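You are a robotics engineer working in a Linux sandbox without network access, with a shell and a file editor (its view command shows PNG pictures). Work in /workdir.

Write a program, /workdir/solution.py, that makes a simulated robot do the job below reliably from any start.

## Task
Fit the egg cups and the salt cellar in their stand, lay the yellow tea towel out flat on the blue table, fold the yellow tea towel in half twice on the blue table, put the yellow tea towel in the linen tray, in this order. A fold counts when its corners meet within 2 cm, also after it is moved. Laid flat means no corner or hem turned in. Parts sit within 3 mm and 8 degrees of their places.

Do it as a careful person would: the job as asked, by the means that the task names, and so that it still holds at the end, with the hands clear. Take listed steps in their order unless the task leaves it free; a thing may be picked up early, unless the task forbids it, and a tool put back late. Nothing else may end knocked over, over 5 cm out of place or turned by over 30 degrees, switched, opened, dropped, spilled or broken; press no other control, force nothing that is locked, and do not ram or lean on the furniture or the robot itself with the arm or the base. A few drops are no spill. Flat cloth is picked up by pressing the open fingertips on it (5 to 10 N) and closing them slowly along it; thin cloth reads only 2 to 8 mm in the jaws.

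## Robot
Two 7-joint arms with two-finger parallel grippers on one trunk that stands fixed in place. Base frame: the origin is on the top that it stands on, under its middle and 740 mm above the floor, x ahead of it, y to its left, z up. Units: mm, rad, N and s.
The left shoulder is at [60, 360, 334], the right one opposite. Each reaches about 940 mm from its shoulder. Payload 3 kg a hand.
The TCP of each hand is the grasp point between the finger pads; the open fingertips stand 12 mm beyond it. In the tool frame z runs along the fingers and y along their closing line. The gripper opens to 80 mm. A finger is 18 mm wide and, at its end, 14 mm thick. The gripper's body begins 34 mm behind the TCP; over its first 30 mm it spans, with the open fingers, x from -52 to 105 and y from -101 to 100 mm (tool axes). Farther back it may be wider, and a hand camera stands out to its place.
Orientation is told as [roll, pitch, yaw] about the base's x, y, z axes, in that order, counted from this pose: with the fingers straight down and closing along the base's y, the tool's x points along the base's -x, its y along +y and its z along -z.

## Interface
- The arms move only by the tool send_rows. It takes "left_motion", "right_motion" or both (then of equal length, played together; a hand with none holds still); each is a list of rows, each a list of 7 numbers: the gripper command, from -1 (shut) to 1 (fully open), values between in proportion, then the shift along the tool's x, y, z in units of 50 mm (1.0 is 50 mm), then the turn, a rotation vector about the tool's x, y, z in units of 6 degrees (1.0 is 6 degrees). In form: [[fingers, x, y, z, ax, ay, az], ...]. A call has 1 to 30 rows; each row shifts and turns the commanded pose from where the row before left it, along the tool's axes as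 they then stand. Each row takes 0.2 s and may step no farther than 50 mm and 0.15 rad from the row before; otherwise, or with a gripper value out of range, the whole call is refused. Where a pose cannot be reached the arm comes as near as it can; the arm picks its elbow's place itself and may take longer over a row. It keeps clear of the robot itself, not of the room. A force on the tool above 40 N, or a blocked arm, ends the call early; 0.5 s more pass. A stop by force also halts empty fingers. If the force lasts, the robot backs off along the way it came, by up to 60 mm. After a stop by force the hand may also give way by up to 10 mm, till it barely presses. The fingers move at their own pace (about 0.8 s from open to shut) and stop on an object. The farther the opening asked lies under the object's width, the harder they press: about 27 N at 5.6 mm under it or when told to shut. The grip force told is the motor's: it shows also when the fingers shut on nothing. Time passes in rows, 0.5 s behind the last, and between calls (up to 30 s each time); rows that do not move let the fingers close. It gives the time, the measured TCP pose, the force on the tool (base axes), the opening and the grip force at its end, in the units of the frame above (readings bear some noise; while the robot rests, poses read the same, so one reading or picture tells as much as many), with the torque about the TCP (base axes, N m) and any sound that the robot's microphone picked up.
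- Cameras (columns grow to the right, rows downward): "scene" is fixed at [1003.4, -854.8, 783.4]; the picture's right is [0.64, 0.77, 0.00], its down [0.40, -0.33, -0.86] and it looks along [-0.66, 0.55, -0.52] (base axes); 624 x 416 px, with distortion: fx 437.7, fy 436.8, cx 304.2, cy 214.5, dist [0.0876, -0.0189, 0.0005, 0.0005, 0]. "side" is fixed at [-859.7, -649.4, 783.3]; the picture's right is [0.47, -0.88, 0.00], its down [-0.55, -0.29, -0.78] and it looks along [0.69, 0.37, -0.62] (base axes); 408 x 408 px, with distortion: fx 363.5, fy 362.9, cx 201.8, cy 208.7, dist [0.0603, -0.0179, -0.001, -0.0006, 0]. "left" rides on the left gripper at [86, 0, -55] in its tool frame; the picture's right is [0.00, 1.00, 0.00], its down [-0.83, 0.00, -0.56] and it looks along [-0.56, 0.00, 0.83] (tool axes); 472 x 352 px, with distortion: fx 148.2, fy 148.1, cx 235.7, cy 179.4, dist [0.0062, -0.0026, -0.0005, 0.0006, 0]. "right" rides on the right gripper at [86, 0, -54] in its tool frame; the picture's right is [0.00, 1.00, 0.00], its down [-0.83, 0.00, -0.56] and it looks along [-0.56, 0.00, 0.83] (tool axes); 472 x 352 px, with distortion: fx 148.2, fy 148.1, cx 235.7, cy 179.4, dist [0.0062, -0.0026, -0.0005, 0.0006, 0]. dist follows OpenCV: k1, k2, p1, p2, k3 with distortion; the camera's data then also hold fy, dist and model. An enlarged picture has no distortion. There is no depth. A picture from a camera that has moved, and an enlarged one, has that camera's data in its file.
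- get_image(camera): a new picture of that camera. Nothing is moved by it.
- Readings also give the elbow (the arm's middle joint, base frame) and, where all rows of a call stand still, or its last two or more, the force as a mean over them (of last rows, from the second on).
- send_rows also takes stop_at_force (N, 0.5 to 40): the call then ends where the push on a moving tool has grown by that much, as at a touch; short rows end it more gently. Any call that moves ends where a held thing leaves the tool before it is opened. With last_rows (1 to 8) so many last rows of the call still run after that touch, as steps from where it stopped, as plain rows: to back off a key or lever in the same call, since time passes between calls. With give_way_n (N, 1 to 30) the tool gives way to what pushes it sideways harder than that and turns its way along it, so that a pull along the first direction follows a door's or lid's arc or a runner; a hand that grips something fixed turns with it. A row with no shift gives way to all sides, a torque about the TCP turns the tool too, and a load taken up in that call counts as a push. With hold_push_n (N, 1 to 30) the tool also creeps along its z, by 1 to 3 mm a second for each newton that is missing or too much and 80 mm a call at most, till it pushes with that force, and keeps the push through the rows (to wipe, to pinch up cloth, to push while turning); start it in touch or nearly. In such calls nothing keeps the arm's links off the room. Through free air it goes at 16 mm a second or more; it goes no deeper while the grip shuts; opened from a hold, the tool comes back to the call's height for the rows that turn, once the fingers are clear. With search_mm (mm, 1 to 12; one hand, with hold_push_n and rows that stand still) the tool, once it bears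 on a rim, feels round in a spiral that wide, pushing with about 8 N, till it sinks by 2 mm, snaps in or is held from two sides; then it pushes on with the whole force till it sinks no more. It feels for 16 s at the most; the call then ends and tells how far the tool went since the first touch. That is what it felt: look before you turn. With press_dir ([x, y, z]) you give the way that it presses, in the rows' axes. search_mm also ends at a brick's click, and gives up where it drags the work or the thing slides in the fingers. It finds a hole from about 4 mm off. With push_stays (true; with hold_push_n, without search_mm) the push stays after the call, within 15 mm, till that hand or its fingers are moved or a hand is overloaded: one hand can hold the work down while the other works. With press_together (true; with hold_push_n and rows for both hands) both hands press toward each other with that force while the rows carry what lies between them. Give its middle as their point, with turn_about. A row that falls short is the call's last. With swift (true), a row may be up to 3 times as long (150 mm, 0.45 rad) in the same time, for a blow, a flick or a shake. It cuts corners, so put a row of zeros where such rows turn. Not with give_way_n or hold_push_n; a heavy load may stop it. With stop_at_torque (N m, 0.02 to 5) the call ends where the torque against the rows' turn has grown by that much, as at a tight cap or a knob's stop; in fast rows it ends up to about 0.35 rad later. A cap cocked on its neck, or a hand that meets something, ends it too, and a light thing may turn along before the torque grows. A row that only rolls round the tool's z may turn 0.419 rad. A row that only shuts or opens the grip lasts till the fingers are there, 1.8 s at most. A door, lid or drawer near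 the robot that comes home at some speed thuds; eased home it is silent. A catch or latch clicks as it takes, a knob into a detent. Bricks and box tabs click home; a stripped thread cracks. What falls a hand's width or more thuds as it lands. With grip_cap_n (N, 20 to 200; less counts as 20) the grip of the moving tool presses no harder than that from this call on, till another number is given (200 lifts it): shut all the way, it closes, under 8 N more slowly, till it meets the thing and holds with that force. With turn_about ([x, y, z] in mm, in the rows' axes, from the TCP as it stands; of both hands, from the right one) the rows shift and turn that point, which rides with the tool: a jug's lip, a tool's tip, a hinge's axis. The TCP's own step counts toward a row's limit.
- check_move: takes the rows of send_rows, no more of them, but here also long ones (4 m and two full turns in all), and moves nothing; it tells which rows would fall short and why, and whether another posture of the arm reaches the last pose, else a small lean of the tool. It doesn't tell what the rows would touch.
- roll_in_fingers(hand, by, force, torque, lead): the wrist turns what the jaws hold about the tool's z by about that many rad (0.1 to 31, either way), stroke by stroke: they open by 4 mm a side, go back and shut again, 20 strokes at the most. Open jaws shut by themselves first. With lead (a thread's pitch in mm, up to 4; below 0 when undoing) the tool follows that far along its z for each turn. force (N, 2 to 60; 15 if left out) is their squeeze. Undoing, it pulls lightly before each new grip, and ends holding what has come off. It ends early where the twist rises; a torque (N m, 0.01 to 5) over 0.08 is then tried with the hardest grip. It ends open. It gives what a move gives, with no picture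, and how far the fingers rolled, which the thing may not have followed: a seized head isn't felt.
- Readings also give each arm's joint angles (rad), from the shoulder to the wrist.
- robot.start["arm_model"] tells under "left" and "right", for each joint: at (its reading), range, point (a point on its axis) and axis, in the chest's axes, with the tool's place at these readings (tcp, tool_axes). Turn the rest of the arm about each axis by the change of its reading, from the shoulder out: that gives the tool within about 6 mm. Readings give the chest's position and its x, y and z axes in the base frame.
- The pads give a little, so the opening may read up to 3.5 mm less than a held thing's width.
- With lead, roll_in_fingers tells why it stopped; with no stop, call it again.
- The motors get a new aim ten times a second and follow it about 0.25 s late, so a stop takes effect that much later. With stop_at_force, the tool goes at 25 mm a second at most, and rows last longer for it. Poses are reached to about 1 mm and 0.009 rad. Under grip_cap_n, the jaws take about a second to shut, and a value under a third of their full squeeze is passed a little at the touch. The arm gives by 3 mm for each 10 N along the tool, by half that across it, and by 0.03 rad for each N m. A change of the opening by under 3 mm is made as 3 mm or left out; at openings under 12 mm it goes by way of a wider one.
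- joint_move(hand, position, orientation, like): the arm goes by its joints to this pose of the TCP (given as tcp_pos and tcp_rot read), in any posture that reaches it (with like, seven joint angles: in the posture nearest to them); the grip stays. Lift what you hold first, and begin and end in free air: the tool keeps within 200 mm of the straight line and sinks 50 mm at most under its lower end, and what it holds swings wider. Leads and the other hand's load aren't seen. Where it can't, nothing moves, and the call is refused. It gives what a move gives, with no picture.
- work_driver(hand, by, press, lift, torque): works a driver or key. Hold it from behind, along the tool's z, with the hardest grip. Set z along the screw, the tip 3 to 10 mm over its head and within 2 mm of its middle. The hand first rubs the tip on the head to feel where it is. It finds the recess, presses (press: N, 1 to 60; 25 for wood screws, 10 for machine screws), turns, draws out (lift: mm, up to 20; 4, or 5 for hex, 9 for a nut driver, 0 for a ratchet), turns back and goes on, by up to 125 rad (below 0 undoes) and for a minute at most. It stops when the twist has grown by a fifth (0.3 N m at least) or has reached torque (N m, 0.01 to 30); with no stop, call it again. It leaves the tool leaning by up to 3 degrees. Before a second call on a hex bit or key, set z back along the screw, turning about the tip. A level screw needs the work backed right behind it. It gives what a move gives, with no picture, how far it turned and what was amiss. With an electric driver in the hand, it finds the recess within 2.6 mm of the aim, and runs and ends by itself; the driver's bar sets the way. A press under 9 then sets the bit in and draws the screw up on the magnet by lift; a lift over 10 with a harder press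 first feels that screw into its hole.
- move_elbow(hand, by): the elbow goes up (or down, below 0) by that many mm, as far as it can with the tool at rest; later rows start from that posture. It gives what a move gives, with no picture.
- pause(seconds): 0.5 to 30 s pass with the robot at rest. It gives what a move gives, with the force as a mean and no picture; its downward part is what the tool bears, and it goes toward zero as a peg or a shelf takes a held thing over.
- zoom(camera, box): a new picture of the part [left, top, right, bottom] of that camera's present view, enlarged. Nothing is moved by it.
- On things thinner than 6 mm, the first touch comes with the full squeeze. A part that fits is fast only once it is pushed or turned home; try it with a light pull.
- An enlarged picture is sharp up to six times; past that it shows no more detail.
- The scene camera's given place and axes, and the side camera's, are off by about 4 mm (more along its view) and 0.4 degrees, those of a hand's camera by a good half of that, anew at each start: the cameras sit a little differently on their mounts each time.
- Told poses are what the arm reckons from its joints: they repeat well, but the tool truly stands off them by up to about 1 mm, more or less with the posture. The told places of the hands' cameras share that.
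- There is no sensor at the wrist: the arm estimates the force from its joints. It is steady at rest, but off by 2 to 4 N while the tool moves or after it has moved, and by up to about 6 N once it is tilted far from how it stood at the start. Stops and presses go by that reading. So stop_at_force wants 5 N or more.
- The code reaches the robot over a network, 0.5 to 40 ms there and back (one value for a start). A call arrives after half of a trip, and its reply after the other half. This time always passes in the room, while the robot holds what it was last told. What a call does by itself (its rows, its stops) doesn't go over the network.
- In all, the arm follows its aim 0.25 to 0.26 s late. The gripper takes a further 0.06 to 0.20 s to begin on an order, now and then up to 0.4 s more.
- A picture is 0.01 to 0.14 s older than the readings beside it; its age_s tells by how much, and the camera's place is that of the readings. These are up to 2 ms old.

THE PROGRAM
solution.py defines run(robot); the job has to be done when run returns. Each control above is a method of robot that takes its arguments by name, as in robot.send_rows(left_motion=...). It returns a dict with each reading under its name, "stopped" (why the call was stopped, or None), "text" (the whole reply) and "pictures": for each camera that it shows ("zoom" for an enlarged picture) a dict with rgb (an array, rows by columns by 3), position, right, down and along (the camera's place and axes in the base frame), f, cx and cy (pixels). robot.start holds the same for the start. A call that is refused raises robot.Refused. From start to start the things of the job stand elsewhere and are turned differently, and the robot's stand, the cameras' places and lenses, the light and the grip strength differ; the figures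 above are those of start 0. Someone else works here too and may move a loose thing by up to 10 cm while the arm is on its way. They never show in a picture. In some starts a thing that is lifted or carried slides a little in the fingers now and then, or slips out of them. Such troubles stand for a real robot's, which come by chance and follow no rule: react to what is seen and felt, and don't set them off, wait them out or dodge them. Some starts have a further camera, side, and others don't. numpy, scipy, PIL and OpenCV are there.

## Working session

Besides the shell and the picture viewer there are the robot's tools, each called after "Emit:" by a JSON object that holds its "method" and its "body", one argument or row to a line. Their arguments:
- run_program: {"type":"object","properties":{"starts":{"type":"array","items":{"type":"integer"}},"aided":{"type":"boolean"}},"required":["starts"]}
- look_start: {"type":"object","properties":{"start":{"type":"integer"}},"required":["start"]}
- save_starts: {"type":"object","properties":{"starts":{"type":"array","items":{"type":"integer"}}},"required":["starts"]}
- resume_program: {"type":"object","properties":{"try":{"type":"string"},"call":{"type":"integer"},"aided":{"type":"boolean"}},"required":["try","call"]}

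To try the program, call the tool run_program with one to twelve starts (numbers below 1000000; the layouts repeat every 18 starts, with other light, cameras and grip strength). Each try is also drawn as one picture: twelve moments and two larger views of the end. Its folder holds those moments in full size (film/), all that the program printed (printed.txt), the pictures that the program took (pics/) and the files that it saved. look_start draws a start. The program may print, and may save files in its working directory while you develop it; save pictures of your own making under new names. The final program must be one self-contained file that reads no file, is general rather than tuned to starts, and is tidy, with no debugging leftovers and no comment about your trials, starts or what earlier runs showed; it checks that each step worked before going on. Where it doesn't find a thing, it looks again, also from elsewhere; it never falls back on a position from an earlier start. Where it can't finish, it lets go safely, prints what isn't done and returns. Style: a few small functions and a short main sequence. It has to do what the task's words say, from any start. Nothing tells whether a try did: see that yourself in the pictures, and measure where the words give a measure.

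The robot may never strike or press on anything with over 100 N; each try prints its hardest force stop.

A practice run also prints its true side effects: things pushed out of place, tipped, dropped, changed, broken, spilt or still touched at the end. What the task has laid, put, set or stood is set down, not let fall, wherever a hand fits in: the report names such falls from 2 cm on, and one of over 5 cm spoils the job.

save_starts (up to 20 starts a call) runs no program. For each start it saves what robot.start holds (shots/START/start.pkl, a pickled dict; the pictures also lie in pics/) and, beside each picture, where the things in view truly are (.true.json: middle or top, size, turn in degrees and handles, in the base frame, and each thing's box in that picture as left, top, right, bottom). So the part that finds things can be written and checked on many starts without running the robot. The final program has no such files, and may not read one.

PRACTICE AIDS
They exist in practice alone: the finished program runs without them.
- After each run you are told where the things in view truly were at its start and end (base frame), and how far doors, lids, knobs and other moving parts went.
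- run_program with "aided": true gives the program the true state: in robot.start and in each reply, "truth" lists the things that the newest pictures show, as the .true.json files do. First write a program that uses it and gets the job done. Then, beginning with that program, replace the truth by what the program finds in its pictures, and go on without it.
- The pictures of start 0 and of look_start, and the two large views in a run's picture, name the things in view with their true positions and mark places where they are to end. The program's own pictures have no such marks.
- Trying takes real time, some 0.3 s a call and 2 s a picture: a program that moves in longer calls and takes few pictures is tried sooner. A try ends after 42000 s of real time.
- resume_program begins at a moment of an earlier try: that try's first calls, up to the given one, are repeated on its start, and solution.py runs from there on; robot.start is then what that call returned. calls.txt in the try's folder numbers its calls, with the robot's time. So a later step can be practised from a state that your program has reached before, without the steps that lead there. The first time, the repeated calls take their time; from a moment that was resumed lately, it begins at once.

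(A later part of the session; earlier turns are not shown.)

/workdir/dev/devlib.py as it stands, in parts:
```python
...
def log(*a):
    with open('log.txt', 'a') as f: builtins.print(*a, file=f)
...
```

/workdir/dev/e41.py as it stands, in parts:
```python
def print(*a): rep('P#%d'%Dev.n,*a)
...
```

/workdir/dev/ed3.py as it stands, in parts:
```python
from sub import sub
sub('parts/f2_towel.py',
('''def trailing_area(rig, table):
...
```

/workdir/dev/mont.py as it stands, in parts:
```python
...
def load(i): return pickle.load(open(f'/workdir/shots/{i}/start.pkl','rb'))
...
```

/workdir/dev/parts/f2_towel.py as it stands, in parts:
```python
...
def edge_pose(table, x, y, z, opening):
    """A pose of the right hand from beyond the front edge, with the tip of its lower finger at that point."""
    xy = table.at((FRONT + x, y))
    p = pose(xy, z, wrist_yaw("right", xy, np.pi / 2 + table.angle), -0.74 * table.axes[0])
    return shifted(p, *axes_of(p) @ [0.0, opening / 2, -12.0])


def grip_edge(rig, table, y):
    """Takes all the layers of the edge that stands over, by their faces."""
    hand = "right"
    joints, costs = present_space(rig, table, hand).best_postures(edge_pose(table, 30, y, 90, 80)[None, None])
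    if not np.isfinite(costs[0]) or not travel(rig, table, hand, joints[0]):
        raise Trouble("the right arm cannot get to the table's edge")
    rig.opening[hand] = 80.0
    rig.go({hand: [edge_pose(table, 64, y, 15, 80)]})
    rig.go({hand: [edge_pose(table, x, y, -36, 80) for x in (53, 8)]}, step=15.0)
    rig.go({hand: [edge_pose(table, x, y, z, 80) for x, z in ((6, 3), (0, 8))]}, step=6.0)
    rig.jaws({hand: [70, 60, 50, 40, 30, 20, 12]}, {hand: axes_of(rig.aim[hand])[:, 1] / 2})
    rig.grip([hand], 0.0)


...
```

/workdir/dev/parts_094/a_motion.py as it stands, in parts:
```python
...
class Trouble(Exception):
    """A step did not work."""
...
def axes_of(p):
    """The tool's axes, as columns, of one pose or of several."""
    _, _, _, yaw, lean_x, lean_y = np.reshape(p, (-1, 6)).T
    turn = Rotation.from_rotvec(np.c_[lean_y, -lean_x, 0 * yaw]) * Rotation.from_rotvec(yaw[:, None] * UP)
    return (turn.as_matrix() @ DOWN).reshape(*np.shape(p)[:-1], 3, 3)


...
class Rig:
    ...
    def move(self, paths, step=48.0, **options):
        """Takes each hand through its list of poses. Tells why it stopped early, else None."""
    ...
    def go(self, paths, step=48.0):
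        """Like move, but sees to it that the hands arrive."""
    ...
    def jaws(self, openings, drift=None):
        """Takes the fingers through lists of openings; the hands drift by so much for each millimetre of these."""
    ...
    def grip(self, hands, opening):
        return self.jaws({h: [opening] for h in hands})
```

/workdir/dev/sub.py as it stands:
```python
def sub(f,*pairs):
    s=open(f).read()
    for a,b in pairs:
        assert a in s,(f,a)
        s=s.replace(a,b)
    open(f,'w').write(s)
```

```bash
cd /workdir/dev; sed -n 697,712p ../runs/095_start263/log.txt | cut -c1-330; echo ...; sed -n 823,845p ../runs/095_start263/log.txt | cut -c1-330; echo ...; sed -n 1402,1412p ../runs/095_start263/log.txt | cut -c1-330; cat devlib.py; cat trace.py
```

```text
>> grip_edge
>> travel
#434 joint_mov t 710.7 r [383.5 -146.7 126.2 -270.2 -42.4 0.0] F[1,-1,0] w23.8/0.0 q[0.16,0.71,0.03,1.55,0.11,1.61,-1.42] e[325,-314,519] 
#435 send_rows t 712.1 r [417.9 -147.8 49.9 89.9 -42.4 -0.1] F[1,1,-1] w80.0/0.1 q[0.15,0.96,0.03,1.32,0.09,1.59,-1.43] e[362,-311,449] 
   C [[401,-157,-8],[361,197,1],[361,203,2],[405,-152,-2]]
#436 send_rows t 714.0 r [361.8 -147.5 -0.7 89.8 -42.3 0.0] F[1,-1,1] w80.0/0.0 q[0.15,0.9,0.04,1.6,0.1,1.38,-1.43] e[354,-310,467] 
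   C [[401,-157,-8],[361,197,1],[361,203,2],[405,-152,-2]]
#437 send_rows t 716.3 r [353.3 -148.1 43.6 89.8 -42.4 0.1] F[0,2,0] w80.0/0.0 q[0.17,0.78,0.03,1.68,0.11,1.42,-1.44] e[336,-310,501] 
   C [[394,-152,32],[361,197,1],[361,203,2],[394,-147,35]]
#438 send_rows t 718.3 r [378.1 -147.5 20.7 89.9 -42.5 -0.1] F[2,0,2] w12.5/0.0 q[0.17,0.9,0.03,1.53,0.11,1.45,-1.44] e[354,-309,467] 
   C [[395,-150,31],[361,197,1],[361,203,2],[396,-144,35]]
#439 send_rows t 719.2 r [378.1 -147.5 20.6 89.9 -42.4 -0.0] F[2,0,2] w2.7/30.3 q[0.17,0.9,0.03,1.53,0.11,1.45,-1.44] e[354,-309,467] 
   C [[391,-150,34],[361,197,1],[361,203,2],[393,-142,38]]
REP grips 2.3 2.7
#440 send_rows t 725.5 l [137.7 161.1 25.5 6.2 0.3 0.3] F[4,1,8] w2.3/29.9 q[0.77,0.35,0.01,2.66,-0.07,0.13,0.96] e[193,230,603] r [341.6 182.5 25.2 -64.4 -37.6 11.3] F[-3,-2,4] w2.7/29.8 q[0.72,1.09,-0.17,1.16,0.68,1.43,1.44] e[309,-161,406] 
   C [[350,184,43],[359,209,1],[360,215,2],[357,175,39]]
...
>> grip_edge
>> travel
#490 joint_mov t 815.4 r [383.6 47.1 125.3 -270.0 -42.3 -0.1] F[1,1,2] w43.7/0.0 q[0.42,0.92,0.02,1.18,0.28,1.72,-1.19] e[334,-234,459] 
#491 send_rows t 816.3 r [418.1 47.7 53.1 90.2 -42.4 0.0] F[1,0,2] w79.6/0.1 q[0.4,1.24,0.04,0.79,0.25,1.79,-1.18] e[358,-230,358] 
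   C [[385,211,8],[378,212,1],[379,219,3],[389,211,1]]
#492 send_rows t 818.2 r [360.9 47.4 -0.0 90.2 -42.6 0.2] F[1,0,0] w80.0/0.0 q[0.45,1.08,0.01,1.24,0.3,1.51,-1.24] e[345,-220,410] 
   C [[385,211,8],[378,212,1],[379,219,3],[389,211,1]]
#493 send_rows t 819.8 r [360.3 47.2 8.5 90.2 -42.7 0.1] F[4,1,-4] w80.0/0.9 q[0.45,1.06,0.02,1.25,0.29,1.52,-1.24] e[344,-222,416] stopped in row 6 (right hand): the force on the tool passed its limit at 57 N (the reading
REP !57 N  #493 grip_edge
   C [[385,211,8],[379,212,1],[379,219,3],[389,211,1]]
#494 send_rows t 821.1 r [360.2 47.6 8.5 90.0 -42.8 -0.3] F[3,1,-4] w80.0/0.9 q[0.45,1.07,0.02,1.24,0.28,1.52,-1.23] e[345,-222,415] stopped in row 4 (right hand): the force on the tool passed its limit at 60 N (the reading
REP !60 N  #494 grip_edge
   C [[385,211,8],[379,212,1],[379,219,3],[389,211,1]]
#495 send_rows t 822.3 r [359.1 47.7 7.6 90.0 -42.7 -0.3] F[5,1,-7] w80.0/0.6 q[0.45,1.06,0.02,1.25,0.28,1.52,-1.23] e[345,-222,415] stopped in row 4 (right hand): the force on the tool passed its limit at 59 N (the reading
REP !59 N  #495 grip_edge
   C [[385,211,8],[379,212,1],[379,219,3],[389,211,1]]
#496 send_rows t 823.5 r [358.9 47.9 7.4 90.0 -43.0 -0.4] F[5,1,-8] w80.0/0.6 q[0.44,1.07,0.03,1.24,0.28,1.53,-1.22] e[345,-222,414] stopped in row 4 (right hand): the force on the tool passed its limit at 50 N (the reading
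REP !50 N  #496 grip_edge
   C [[385,211,8],[379,212,1],[379,219,3],[389,211,1]]
#497 send_rows t 824.6 r [358.6 47.8 7.1 90.2 -43.0 -0.3] F[5,3,-6] w80.0/0.6 q[0.44,1.07,0.04,1.24,0.27,1.52,-1.22] e[346,-223,414] stopped in row 4 (right hand): the force on the tool passed its limit at 55 N (the reading
REP !55 N  #497 grip_edge
   C [[385,211,8],[379,212,1],[379,219,3],[389,211,1]]
REP P#497 Beginning again with the towel, because a hand cannot get to its place
...
>> grip_edge
>> travel
#737 joint_mov t 1214.6 r [383.8 -145.5 125.9 -269.9 -42.3 0.1] F[1,0,0] w23.8/0.1 q[0.17,0.71,0.02,1.55,0.11,1.61,-1.42] e[325,-313,519] 
#738 send_rows t 1216.0 r [416.8 -145.3 51.0 90.1 -42.7 -0.2] F[2,0,2] w80.0/0.0 q[0.16,0.96,0.03,1.32,0.1,1.6,-1.43] e[361,-309,449] 
   C [[397,-154,-3],[356,197,7],[355,201,1],[399,-152,-5]]
#739 send_rows t 1217.9 r [361.1 -145.2 0.4 90.1 -42.6 -0.3] F[2,-1,0] w80.0/0.1 q[0.16,0.89,0.04,1.6,0.1,1.38,-1.43] e[354,-308,468] 
   C [[397,-154,-3],[356,197,7],[355,201,1],[399,-152,-5]]
#740 send_rows t 1219.4 r [359.7 -145.5 8.5 90.0 -42.9 -0.3] F[1,2,-5] w80.0/0.0 q[0.16,0.88,0.04,1.61,0.1,1.4,-1.43] e[351,-309,473] stopped in row 5 (right hand): the force on the tool passed its limit at 46 N (the reading
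REP !46 N  #740 grip_edge
   C [[397,-154,-3],[356,197,7],[355,201,1],[399,-152,-5]]
#741 send_rows t 1220.7 r [359.2 -145.3 8.0 90.0 -43.1 -0.3] F[3,2,-7] w80.0/0.4 q[0.16,0.88,0.05,1.6,0.09,1.4,-1.42] e[352,-310,472] stopped in row 4 (right hand): the force on the tool passed its limit at 57 N (the reading

# ======================= development only
import os, time, builtins, traceback, pickle
np.set_printoptions(precision=1, suppress=True, linewidth=200, formatter={'float': lambda v: '%.1f' % v, 'int': lambda v: '%d' % v})
def log(*a):
    with open('log.txt', 'a') as f: builtins.print(*a, file=f)
def rep(*a):
    log('REP',*a)
    with open('rep.txt','a') as f: builtins.print(*a,file=f)
def S(a): return str(np.round(np.asarray(a,float)).astype(int).tolist()).replace(' ','')
try: START = int(os.getcwd().split('start')[-1])
except Exception: START = 0
VAR = START // 18
class Dev:
    truth = {}; n = 0; t0 = time.time(); k = 0; tag = ''; table = None; cams = {}
def note_truth(r):
    for name in {t['name'] for t in r.get('truth') or []}:
        Dev.truth[name] = [t for t in r['truth'] if t['name'] == name]
_call = Rig.call
def dev_call(self, name, **k):
    t = time.time(); r = _call(self, name, **k); note_truth(r); Dev.n += 1
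    if name == 'check_move':
        if 'short' in r['text']: log('#%d' % Dev.n, 'check', r['text'][:260].replace('\n', ' | '))
    elif name in ('zoom','get_image'):
        p=next(iter(r['pictures'].values())) if name=='get_image' else r['pictures']['zoom']; Dev.k+=1; f='s%02d_%s_%s'%(Dev.k,Dev.tag,k['camera'][0])
        cv2.imwrite(f+'.png',np.ascontiguousarray(p['rgb'][:,:,::-1])); log('#%d'%Dev.n,f)
        pickle.dump(({a:b for a,b in p.items() if a!='rgb'},{a:b for a,b in self.state.items() if a not in('pictures','truth')},dict(Dev.truth)),open(f+'.pkl','wb'))
    elif 'left_tcp_pos' in r:
        hs = [h for h in HANDS if h + '_motion' in k or k.get('hand') == h] or list(HANDS); T=Dev.table
        def P(h):
            m=self.measured(h); return np.r_[T.of(m),m[2],np.degrees(m[3]-T.angle),np.degrees(m[4:]@T.axes.T)] if T else np.r_[m[:3],np.degrees(m[3:])]
        log('#%d' % Dev.n, name[:9], 't', r['t'], *['%s %s F%s w%s/%s q%s e%s' % (h[0], P(h), S(r[h + '_wrist_force']), r[h + '_width'], r[h + '_grip_force'], str([round(float(v), 2) for v in r[h + '_joint angles']]).replace(' ', ''), S(r[h + '_elbow'])) for h in hs],
            (r['stopped'] or '')[:90], *[(a, r[a]) for a in r if name!='move_elbow' and any(w in a for w in('reach','short','sound','heard'))])
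        if r['stopped'] and 'its limit' in r['stopped']: rep('!%s #%d'%(r['stopped'].split(' at ')[1][:5],Dev.n),Dev.tag)
    return r
Rig.call = dev_call
def snap(rig, tag, xy=(190,100), z=0, r=380, cam='scene'):
    old=Dev.tag; Dev.tag=tag
    if cam not in Dev.cams: Dev.cams[cam] = rig.robot.start['pictures'].get(cam) or rig.call('get_image', camera=cam)['pictures'][cam]
    p = Dev.cams[cam]; d = np.r_[Dev.table.at(xy),z] - p['position']; z = d @ p['along']; u = p['f'] * (d @ p['right']) / z + p['cx']; v = p['f'] * (d @ p['down']) / z + p['cy']; w = p['f'] * r / z
    H, W = p['rgb'].shape[:2]; w=min(w,W/2); u=np.clip(u,w,W-w); v=np.clip(v,w*H/W,H-w*H/W)
    rig.call('zoom', camera=cam, box=[float(u - w), float(v - w * H / W), float(u + w), float(v + w * H / W)]); Dev.tag=old
def guarded(f):
    def run(robot):
        note_truth(robot.start)
        try: f(robot)
        except Exception as e:
            log(traceback.format_exc()); rep('EXC #%d'%Dev.n, repr(e)[:150], [x.name for x in traceback.extract_tb(e.__traceback__)][2:])
        log('REAL', int(time.time() - Dev.t0))
    return run
def true_table():
    t=Dev.truth['blue table'][0]; Dev.table=Table(t['top'][:2],wrap(np.radians(t['yaw'])+np.pi/2)); return Dev.table
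def tw(): return Dev.truth['yellow tea towel'][0]
def tc(): c=np.array(tw()['own_corners']); return np.c_[Dev.table.of(c),c[:,2]]
def tell(tag,*more):
    if 'yellow tea towel' not in Dev.truth: return rep(tag,*more)
    c=tc(); rep(tag,'#%d'%Dev.n,tw()['lies_open'],'top',int(tw()['top_z']),S([length(c[i]-c[i-1]) for i in range(4)]),*more); log('corners',S(c))
def gaps(): c=tc(); return S([length(c[i]-c[j]) for i,j in((0,3),(1,2),(0,1),(2,3),(0,2),(1,3))])
def watch(name,after=None):
    f=globals()[name]
    def g(*a,**k):
        old=Dev.tag; Dev.tag=name if name not in('survey','towel_on_table','pinch','stretch') else old; log('>>',name)
        try: r=f(*a,**k)
        finally: Dev.tag=old
        if after: after(r,*a,**k)
        return r
    globals()[name]=g
_c2=Rig.call
def traced(self,name,**k):
    r=_c2(self,name,**k)
    if getattr(Dev,'trace',0) and name=='send_rows': log('   C',S(tc()))
    return r
Rig.call=traced
```

```bash
cd /workdir/dev; cat > t110.py <<'EOF'
import sys,glob,re,pickle,numpy as np
for d in sorted(sum([glob.glob('../runs/%s_start*'%r) for r in sys.argv[1:]],[])):
    try: L=open(d+'/log.txt').read().split('\n')
    except: continue
    out=[]; 
    # pictures keep the state of the move before; frames change only at surveys, so compare the first picture of a survey with the move before it
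    last=None; flag=False
    for l in L:
        if l.startswith('>> grip_edge'): flag=True
        m=re.match(r'#\d+ (send_rows|joint_mov)',l)
        if m:
            last={h:np.array(list(map(float,v.split()))) for h,v in re.findall(r' ([lr]) \[([^]]*)\]',l)}; continue
        m=re.match(r'#(\d+) (s\d+_\S+)',l)
        if m and last and flag and len(last)==2:
            p,st,tr=pickle.load(open(d+'/'+m.group(2)+'.pkl','rb')); t=tr['blue table'][0]
            a=np.radians(t['yaw'])+np.pi/2; ax=np.array([[np.cos(a),np.sin(a)],[-np.sin(a),np.cos(a)]])
            e=[]
            for h,H in (('l','left'),('r','right')):
                q=(np.array(st[H+'_tcp_pos'][:2])-t['top'][:2])@ax.T
                if abs(q-last[h][:2]).max()>40: q=-q
                e.append((q[1],q[0]-last[h][0]))
            (y1,e1),(y2,e2)=e
            out.append('#%s %.1f/%.1f'%(m.group(1),*[e2+(e1-e2)*(y-y2)/(y1-y2) for y in(-146,47)])); flag=False
        if m: last=None
    print(d[8:],int(d.split('start')[1])%18,*out)
EOF
python3 t110.py 092 093 094 095
```

```text
092_start220 4
093_start234 0 #425 0.9/-0.8 #481 1.7/-0.1 #775 0.3/-1.2
093_start236 2 #338 1.4/0.4 #365 1.1/0.3
093_start237 3 #366 0.7/0.5 #398 0.9/0.7
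093_start239 5 #560 2.7/0.8 #592 2.6/0.9
093_start240 6
093_start242 8 #416 3.1/0.4 #444 3.1/0.6
093_start243 9 #434 0.1/-0.9 #464 0.2/-0.8
093_start246 12 #404 -0.5/-0.9 #434 -0.0/-0.6
093_start247 13 #412 -0.5/-1.1 #442 -1.0/-1.3
093_start250 16 #442 2.6/0.8 #470 2.6/0.8
093_start251 17 #470 0.3/-1.5 #503 0.2/-1.3
093_start253 1 #629 0.4/-1.4
094_start188 8
094_start192 12
094_start212 14
094_start234 0
094_start240 6
094_start247 13
094_start250 16
094_start251 17
094_start253 1
094_start256 4
094_start257 5
094_start261 9
095_start234 0 #423 0.6/-0.9 #480 0.9/-0.6
095_start248 14 #421 -0.2/0.5 #451 -0.4/0.2
095_start254 2 #335 -0.7/-1.9 #389 -0.6/-1.7
095_start255 3 #528 -0.4/-0.5 #559 -0.0/-0.4
095_start257 5 #446 -0.2/-0.7 #477 -0.3/-0.9
095_start258 6 #488 1.4/1.8 #516 2.3/2.2
095_start260 8 #421 -0.8/-1.1 #477 -0.1/-0.6
095_start261 9 #445 -2.0/-1.3 #474 -1.9/-1.3
095_start262 10 #493 -1.5/-2.1 #524 -1.7/-2.2
095_start263 11 #477 -2.0/-2.5 #573 -1.8/-2.4 #776 -2.3/-2.8
095_start267 15
095_start271 1 #462 -1.6/-0.1 #492 -1.8/-0.2
```

```bash
cd /workdir/dev; cp -r parts parts_095; python3 - <<'EOF'
from sub import sub
sub('parts/f2_towel.py',('''    rig.go({hand: [edge_pose(table, x, y, -36, 80) for x in (53, 8)]}, step=15.0)
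    rig.go({hand: [edge_pose(table, x, y, z, 80) for x, z in ((6, 3), (0, 8))]}, step=6.0)
    rig.jaws({hand: [70, 60, 50, 40, 30, 20, 12]}, {hand: axes_of(rig.aim[hand])[:, 1] / 2})
    rig.grip([hand], 0.0)
''','''    for out in (0, 3, 6):
        rig.go({hand: [edge_pose(table, x + out, y, -36, 80) for x in (53, 11)]}, step=15.0)
        if not rig.move({hand: [edge_pose(table, x + out, y, z, 80) for x, z in ((11, -23), (7, -15), (6, 3), (0, 8))]}, step=6.0):
            rig.jaws({hand: [70, 60, 50, 40, 30, 20, 12]}, {hand: axes_of(rig.aim[hand])[:, 1] / 2})
            return rig.grip([hand], 0.0)
        rig.go({hand: [edge_pose(table, 53, y, -36, 80)]}, step=15.0)
    raise Trouble("the lower finger does not get past the table's edge")
'''),('"""Takes all the layers of the edge that stands over, by their faces."""','"""Takes all the layers of the edge that stands over, by their faces. The lower finger comes up close to the table."""'))
EOF
for d in ../runs/09[0-5]_start* ../runs/08[6-9]_start*; do grep -H -E '^(F2|DR|LD|intray|CHECK)' $d/rep.txt 2>/dev/null | sed 's/.*runs.//; s/.rep.txt//' | awk -F: '{if($1!=p){printf "\n%s ",$1;p=$1}; split($2,a," "); if(a[1]=="intray") printf "{%s %s %s} ",a[2],a[3],a[4]; else printf "%s:%s ",a[1],a[2]}'; done | cut -c1-230; echo; grep -E '^(FOLD1|F2|DR|LD|intray|CHECK|sv)' ../runs/095_start261/rep.txt
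```

```text
093_start234 F2:G13 DR:G14 LD:G19 {[179,254,180,261] m3 curl[3,16,13,5]} CHECK:G19 {[179,254,181,261] m4 curl[3,17,13,5]} F2:G11 
093_start236 F2:G17 DR:G13 LD:G14 {[181,255,180,255] m1 curl[3,2,1,2]} CHECK:G14 {[176,262,178,272] m10 curl[5,5,20,8]} CHECK:G12 
093_start237 F2:G12 DR:G11 LD:G11 {[183,256,180,259] m2 curl[3,1,4,1]} CHECK:G11 {[180,262,177,270] m8 curl[3,5,10,0]} CHECK:G12 
093_start239 F2:G15 DR:G15 LD:G19 {[179,253,181,259] m2 curl[3,7,6,3]} CHECK:G19 {[178,253,178,258] m3 curl[2,5,8,6]} CHECK:G18 
093_start242 F2:G9 DR:G9 LD:G12 {[177,252,176,252] m3 curl[3,7,7,14]} CHECK:G12 {[176,252,176,251] m3 curl[3,6,6,14]} 
093_start243 F2:G12 DR:G12 LD:G8 {[180,255,180,259] m1 curl[2,3,5,3]} CHECK:G8 {[175,258,173,265] m6 curl[1,4,10,3]} CHECK:G9 
093_start246 F2:G13 DR:G12 LD:G13 {[180,254,179,259] m2 curl[2,5,2,5]} CHECK:G13 {[179,256,177,261] m3 curl[3,5,7,2]} CHECK:G12 
093_start247 F2:G7 DR:G5 LD:G17 {[179,257,175,259] m2 curl[3,5,5,6]} {[179,258,175,259] m2 curl[3,6,5,6]} F2:G14 
093_start250 F2:G13 DR:G12 LD:G16 {[186,255,178,254] m3 curl[3,2,3,5]} CHECK:G16 {[179,254,176,255] m2 curl[4,3,21,6]} CHECK:G14 
093_start251 F2:G14 DR:G12 LD:G11 {[178,253,175,255] m3 curl[3,1,7,4]} CHECK:G11 {[183,253,179,264] m7 curl[5,5,7,12]} CHECK:G12 
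093_start253 F2:G14 {[19,133,33,138] m103 curl[0,8,12,0]} F2:G10 
095_start234 F2:G15 DR:G15 LD:G15 {[185,256,179,259] m3 curl[1,2,3,1]} CHECK:G15 {[182,257,178,259] m1 curl[3,3,3,1]} CHECK:G15 
095_start248 F2:G17 DR:G19 LD:G7 {[183,263,181,263] m4 curl[3,2,2,3]} CHECK:G7 {[182,262,189,263] m8 curl[5,4,15,7]} CHECK:G8 
095_start254 F2:G13 DR:G10 LD:G14 {[181,253,177,257] m2 curl[5,3,3,2]} CHECK:G14 {[178,256,176,259] m2 curl[6,4,4,2]} CHECK:G15 
095_start255 F2:G11 DR:G13 LD:G24 {[178,259,186,265] m6 curl[3,9,15,3]} CHECK:G24 {[178,259,186,265] m6 curl[3,9,15,3]} 
095_start257 F2:G9 DR:G12 LD:G12 {[183,257,180,260] m2 curl[2,2,3,1]} CHECK:G12 {[182,257,179,259] m2 curl[3,2,3,1]} CHECK:G12 
095_start258 {[37,278,8,280] m87 curl[6,6,5,8]} F2:G15 DR:G14 LD:G14 {[183,258,180,260] m2 curl[2,5,3,3]} CHECK:G14 {[183,259,180,260] m2 curl[4,5,1,2]} CHECK:G14 
095_start260 F2:G12 DR:G13 LD:G10 {[181,255,176,256] m1 curl[1,4,2,3]} CHECK:G10 {[180,256,177,257] m1 curl[4,1,3,3]} CHECK:G10 
095_start261 F2:G21 DR:G18 LD:G26 {[183,256,182,260] m2 curl[4,3,2,10]} CHECK:G26 {[182,258,177,261] m2 curl[8,1,4,9]} CHECK:G25 
095_start262 F2:G9 DR:G13 LD:G12 {[184,256,178,256] m3 curl[3,3,2,2]} CHECK:G12 {[183,256,179,257] m2 curl[7,3,1,1]} CHECK:G13 
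095_start263 F2:G13 DR:G13 {[5,132,21,124] m110 curl[3,13,20,5]} F2:G358 
095_start271 F2:G15 DR:G15 LD:G17 {[186,254,181,257] m3 curl[3,10,2,3]} CHECK:G17 {[187,258,176,258] m4 curl[4,12,1,4]} CHECK:G16 
087_start202 F2:G24 DR:G23 LD:G42 {[196,255,196,254] m9 curl[3,2,4,3]} CHECK:G42 {[194,262,192,273] m13 curl[6,8,7,2]} CHECK:G41 
087_start204 F2:G26 DR:G18 LD:G43 {[189,259,180,266] m7 curl[8,3,2,15]} CHECK:G43 {[189,259,179,265] m6 curl[7,2,2,15]} 
087_start206 F2:G14 DR:G15 LD:G13 {[180,253,177,256] m2 curl[6,7,3,3]} CHECK:G13 {[182,253,172,256] m4 curl[6,5,4,4]} CHECK:G15 
087_start207 F2:G33 DR:G36 LD:G50 {[192,261,180,263] m8 curl[11,4,3,13]} CHECK:G50 {[192,261,180,263] m8 curl[11,3,4,13]} 
087_start209 F2:G10 DR:G10 LD:G13 {[179,252,176,256] m3 curl[2,12,6,10]} CHECK:G13 {[179,254,170,256] m4 curl[4,12,4,4]} CHECK:G13 
087_start210 F2:G11 {[7,172,40,178] m97 curl[3,10,14,1]} F2:G21 DR:G19 LD:G25 {[183,256,180,262] m4 curl[1,12,11,7]} CHECK:G25 {[183,255,183,271] m12 curl[2,11,6,7]} CHECK:G24 
087_start212 F2:G27 DR:G24 LD:G44 {[199,256,196,257] m10 curl[3,2,4,5]} CHECK:G44 {[199,257,197,258] m10 curl[4,2,2,5]} 
087_start213 F2:G12 DR:G12 LD:G11 {[185,258,185,258] m4 curl[1,3,4,3]} CHECK:G11 {[182,258,181,263] m5 curl[7,2,6,1]} CHECK:G10 
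087_start219 F2:G57 {[16,157,59,170] m95 curl[2,17,17,16]} 
087_start221 F2:G8 DR:G13 LD:G12 {[182,255,176,260] m3 curl[2,3,4,5]} CHECK:G12 {[183,263,190,272] m12 curl[3,9,9,6]} CHECK:G14 
088_start204 F2:G23 DR:G13 LD:G10 {[176,256,177,260] m2 curl[2,3,6,2]} CHECK:G10 {[174,256,177,260] m3 curl[5,4,19,7]} CHECK:G10 
088_start205 F2:G23 DR:G22 LD:G33 {[181,256,185,263] m4 curl[1,6,13,4]} CHECK:G33 {[182,257,176,264] m5 curl[9,6,30,21]} CHECK:G32 
088_start212 F2:G22 DR:G22 LD:G30 {[181,259,187,265] m6 curl[1,4,12,5]} CHECK:G30 {[178,260,180,267] m6 curl[2,4,12,13]} CHECK:G30 
088_start215 F2:G19 
088_start216 F2:G19 DR:G21 LD:G12 {[179,259,180,263] m4 curl[0,4,5,1]} CHECK:G12 {[180,259,179,266] m5 curl[4,4,6,1]} CHECK:G13 
088_start218 F2:G18 DR:G19 LD:G13 {[179,258,181,261] m3 curl[1,6,6,2]} CHECK:G13 {[179,257,178,260] m2 curl[2,6,5,1]} CHECK:G13 
088_start220 F2:G12 DR:G16 LD:G10 {[177,254,172,257] m3 curl[2,15,2,7]} CHECK:G10 {[178,253,170,255] m4 curl[7,13,2,1]} CHECK:G10 
088_start226 F2:G16 DR:G15 LD:G9 {[179,256,178,258] m1 curl[4,2,2,2]} CHECK:G9 {[180,257,179,264] m5 curl[5,2,1,1]} CHECK:G10 
088_start227 F2:G17 DR:G18 LD:G19 {[178,255,177,259] m2 curl[2,3,7,3]} CHECK:G19 {[177,254,176,259] m2 curl[8,3,6,2]} CHECK:G19 
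088_start229 F2:G21 DR:G21 LD:G23 {[177,255,179,256] m3 curl[5,15,9,23]} CHECK:G23 {[178,255,179,255] m3 curl[3,15,8,24]} 
088_start231 F2:G20 DR:G21 LD:G9 {[179,258,176,259] m2 curl[3,1,3,3]} CHECK:G9 {[178,259,175,264] m5 curl[3,0,5,3]} CHECK:G8 
088_start235 F2:G13 DR:G13 LD:G14 {[180,255,182,261] m3 curl[3,14,7,3]} CHECK:G14 {[178,256,179,261] m3 curl[1,15,9,2]} CHECK:G14 

sv#206 A0.16
sv#380 A0.50 [359,255,362,230] m4
FOLD1 [5,12]
sv#409 A0.26 [184,258,173,253] m3
F2 G21 x[0,-3,1,-6] y[0,14,6,15] z[1,2,3,15]
sv#446 A0.23 [185,232,174,218] m4
DR G18 x[0,1,-1,1] y[0,6,13,12] z[1,2,2,14] [[137,182],[160,-1]]
LD G26 x[0,18,7,17] y[0,14,-1,14] z[6,7,8,19]
intray [183,256,182,260] m2 curl[4,3,2,10] [-143,-80] [121,112]
CHECK G26 x[0,18,7,17] y[0,14,-1,14] z[6,7,8,19]
intray [182,258,177,261] m2 curl[8,1,4,9] [-137,-90] [136,102]
CHECK G25 x[0,16,-1,15] y[0,-17,-8,-15] z[6,7,8,19]
```

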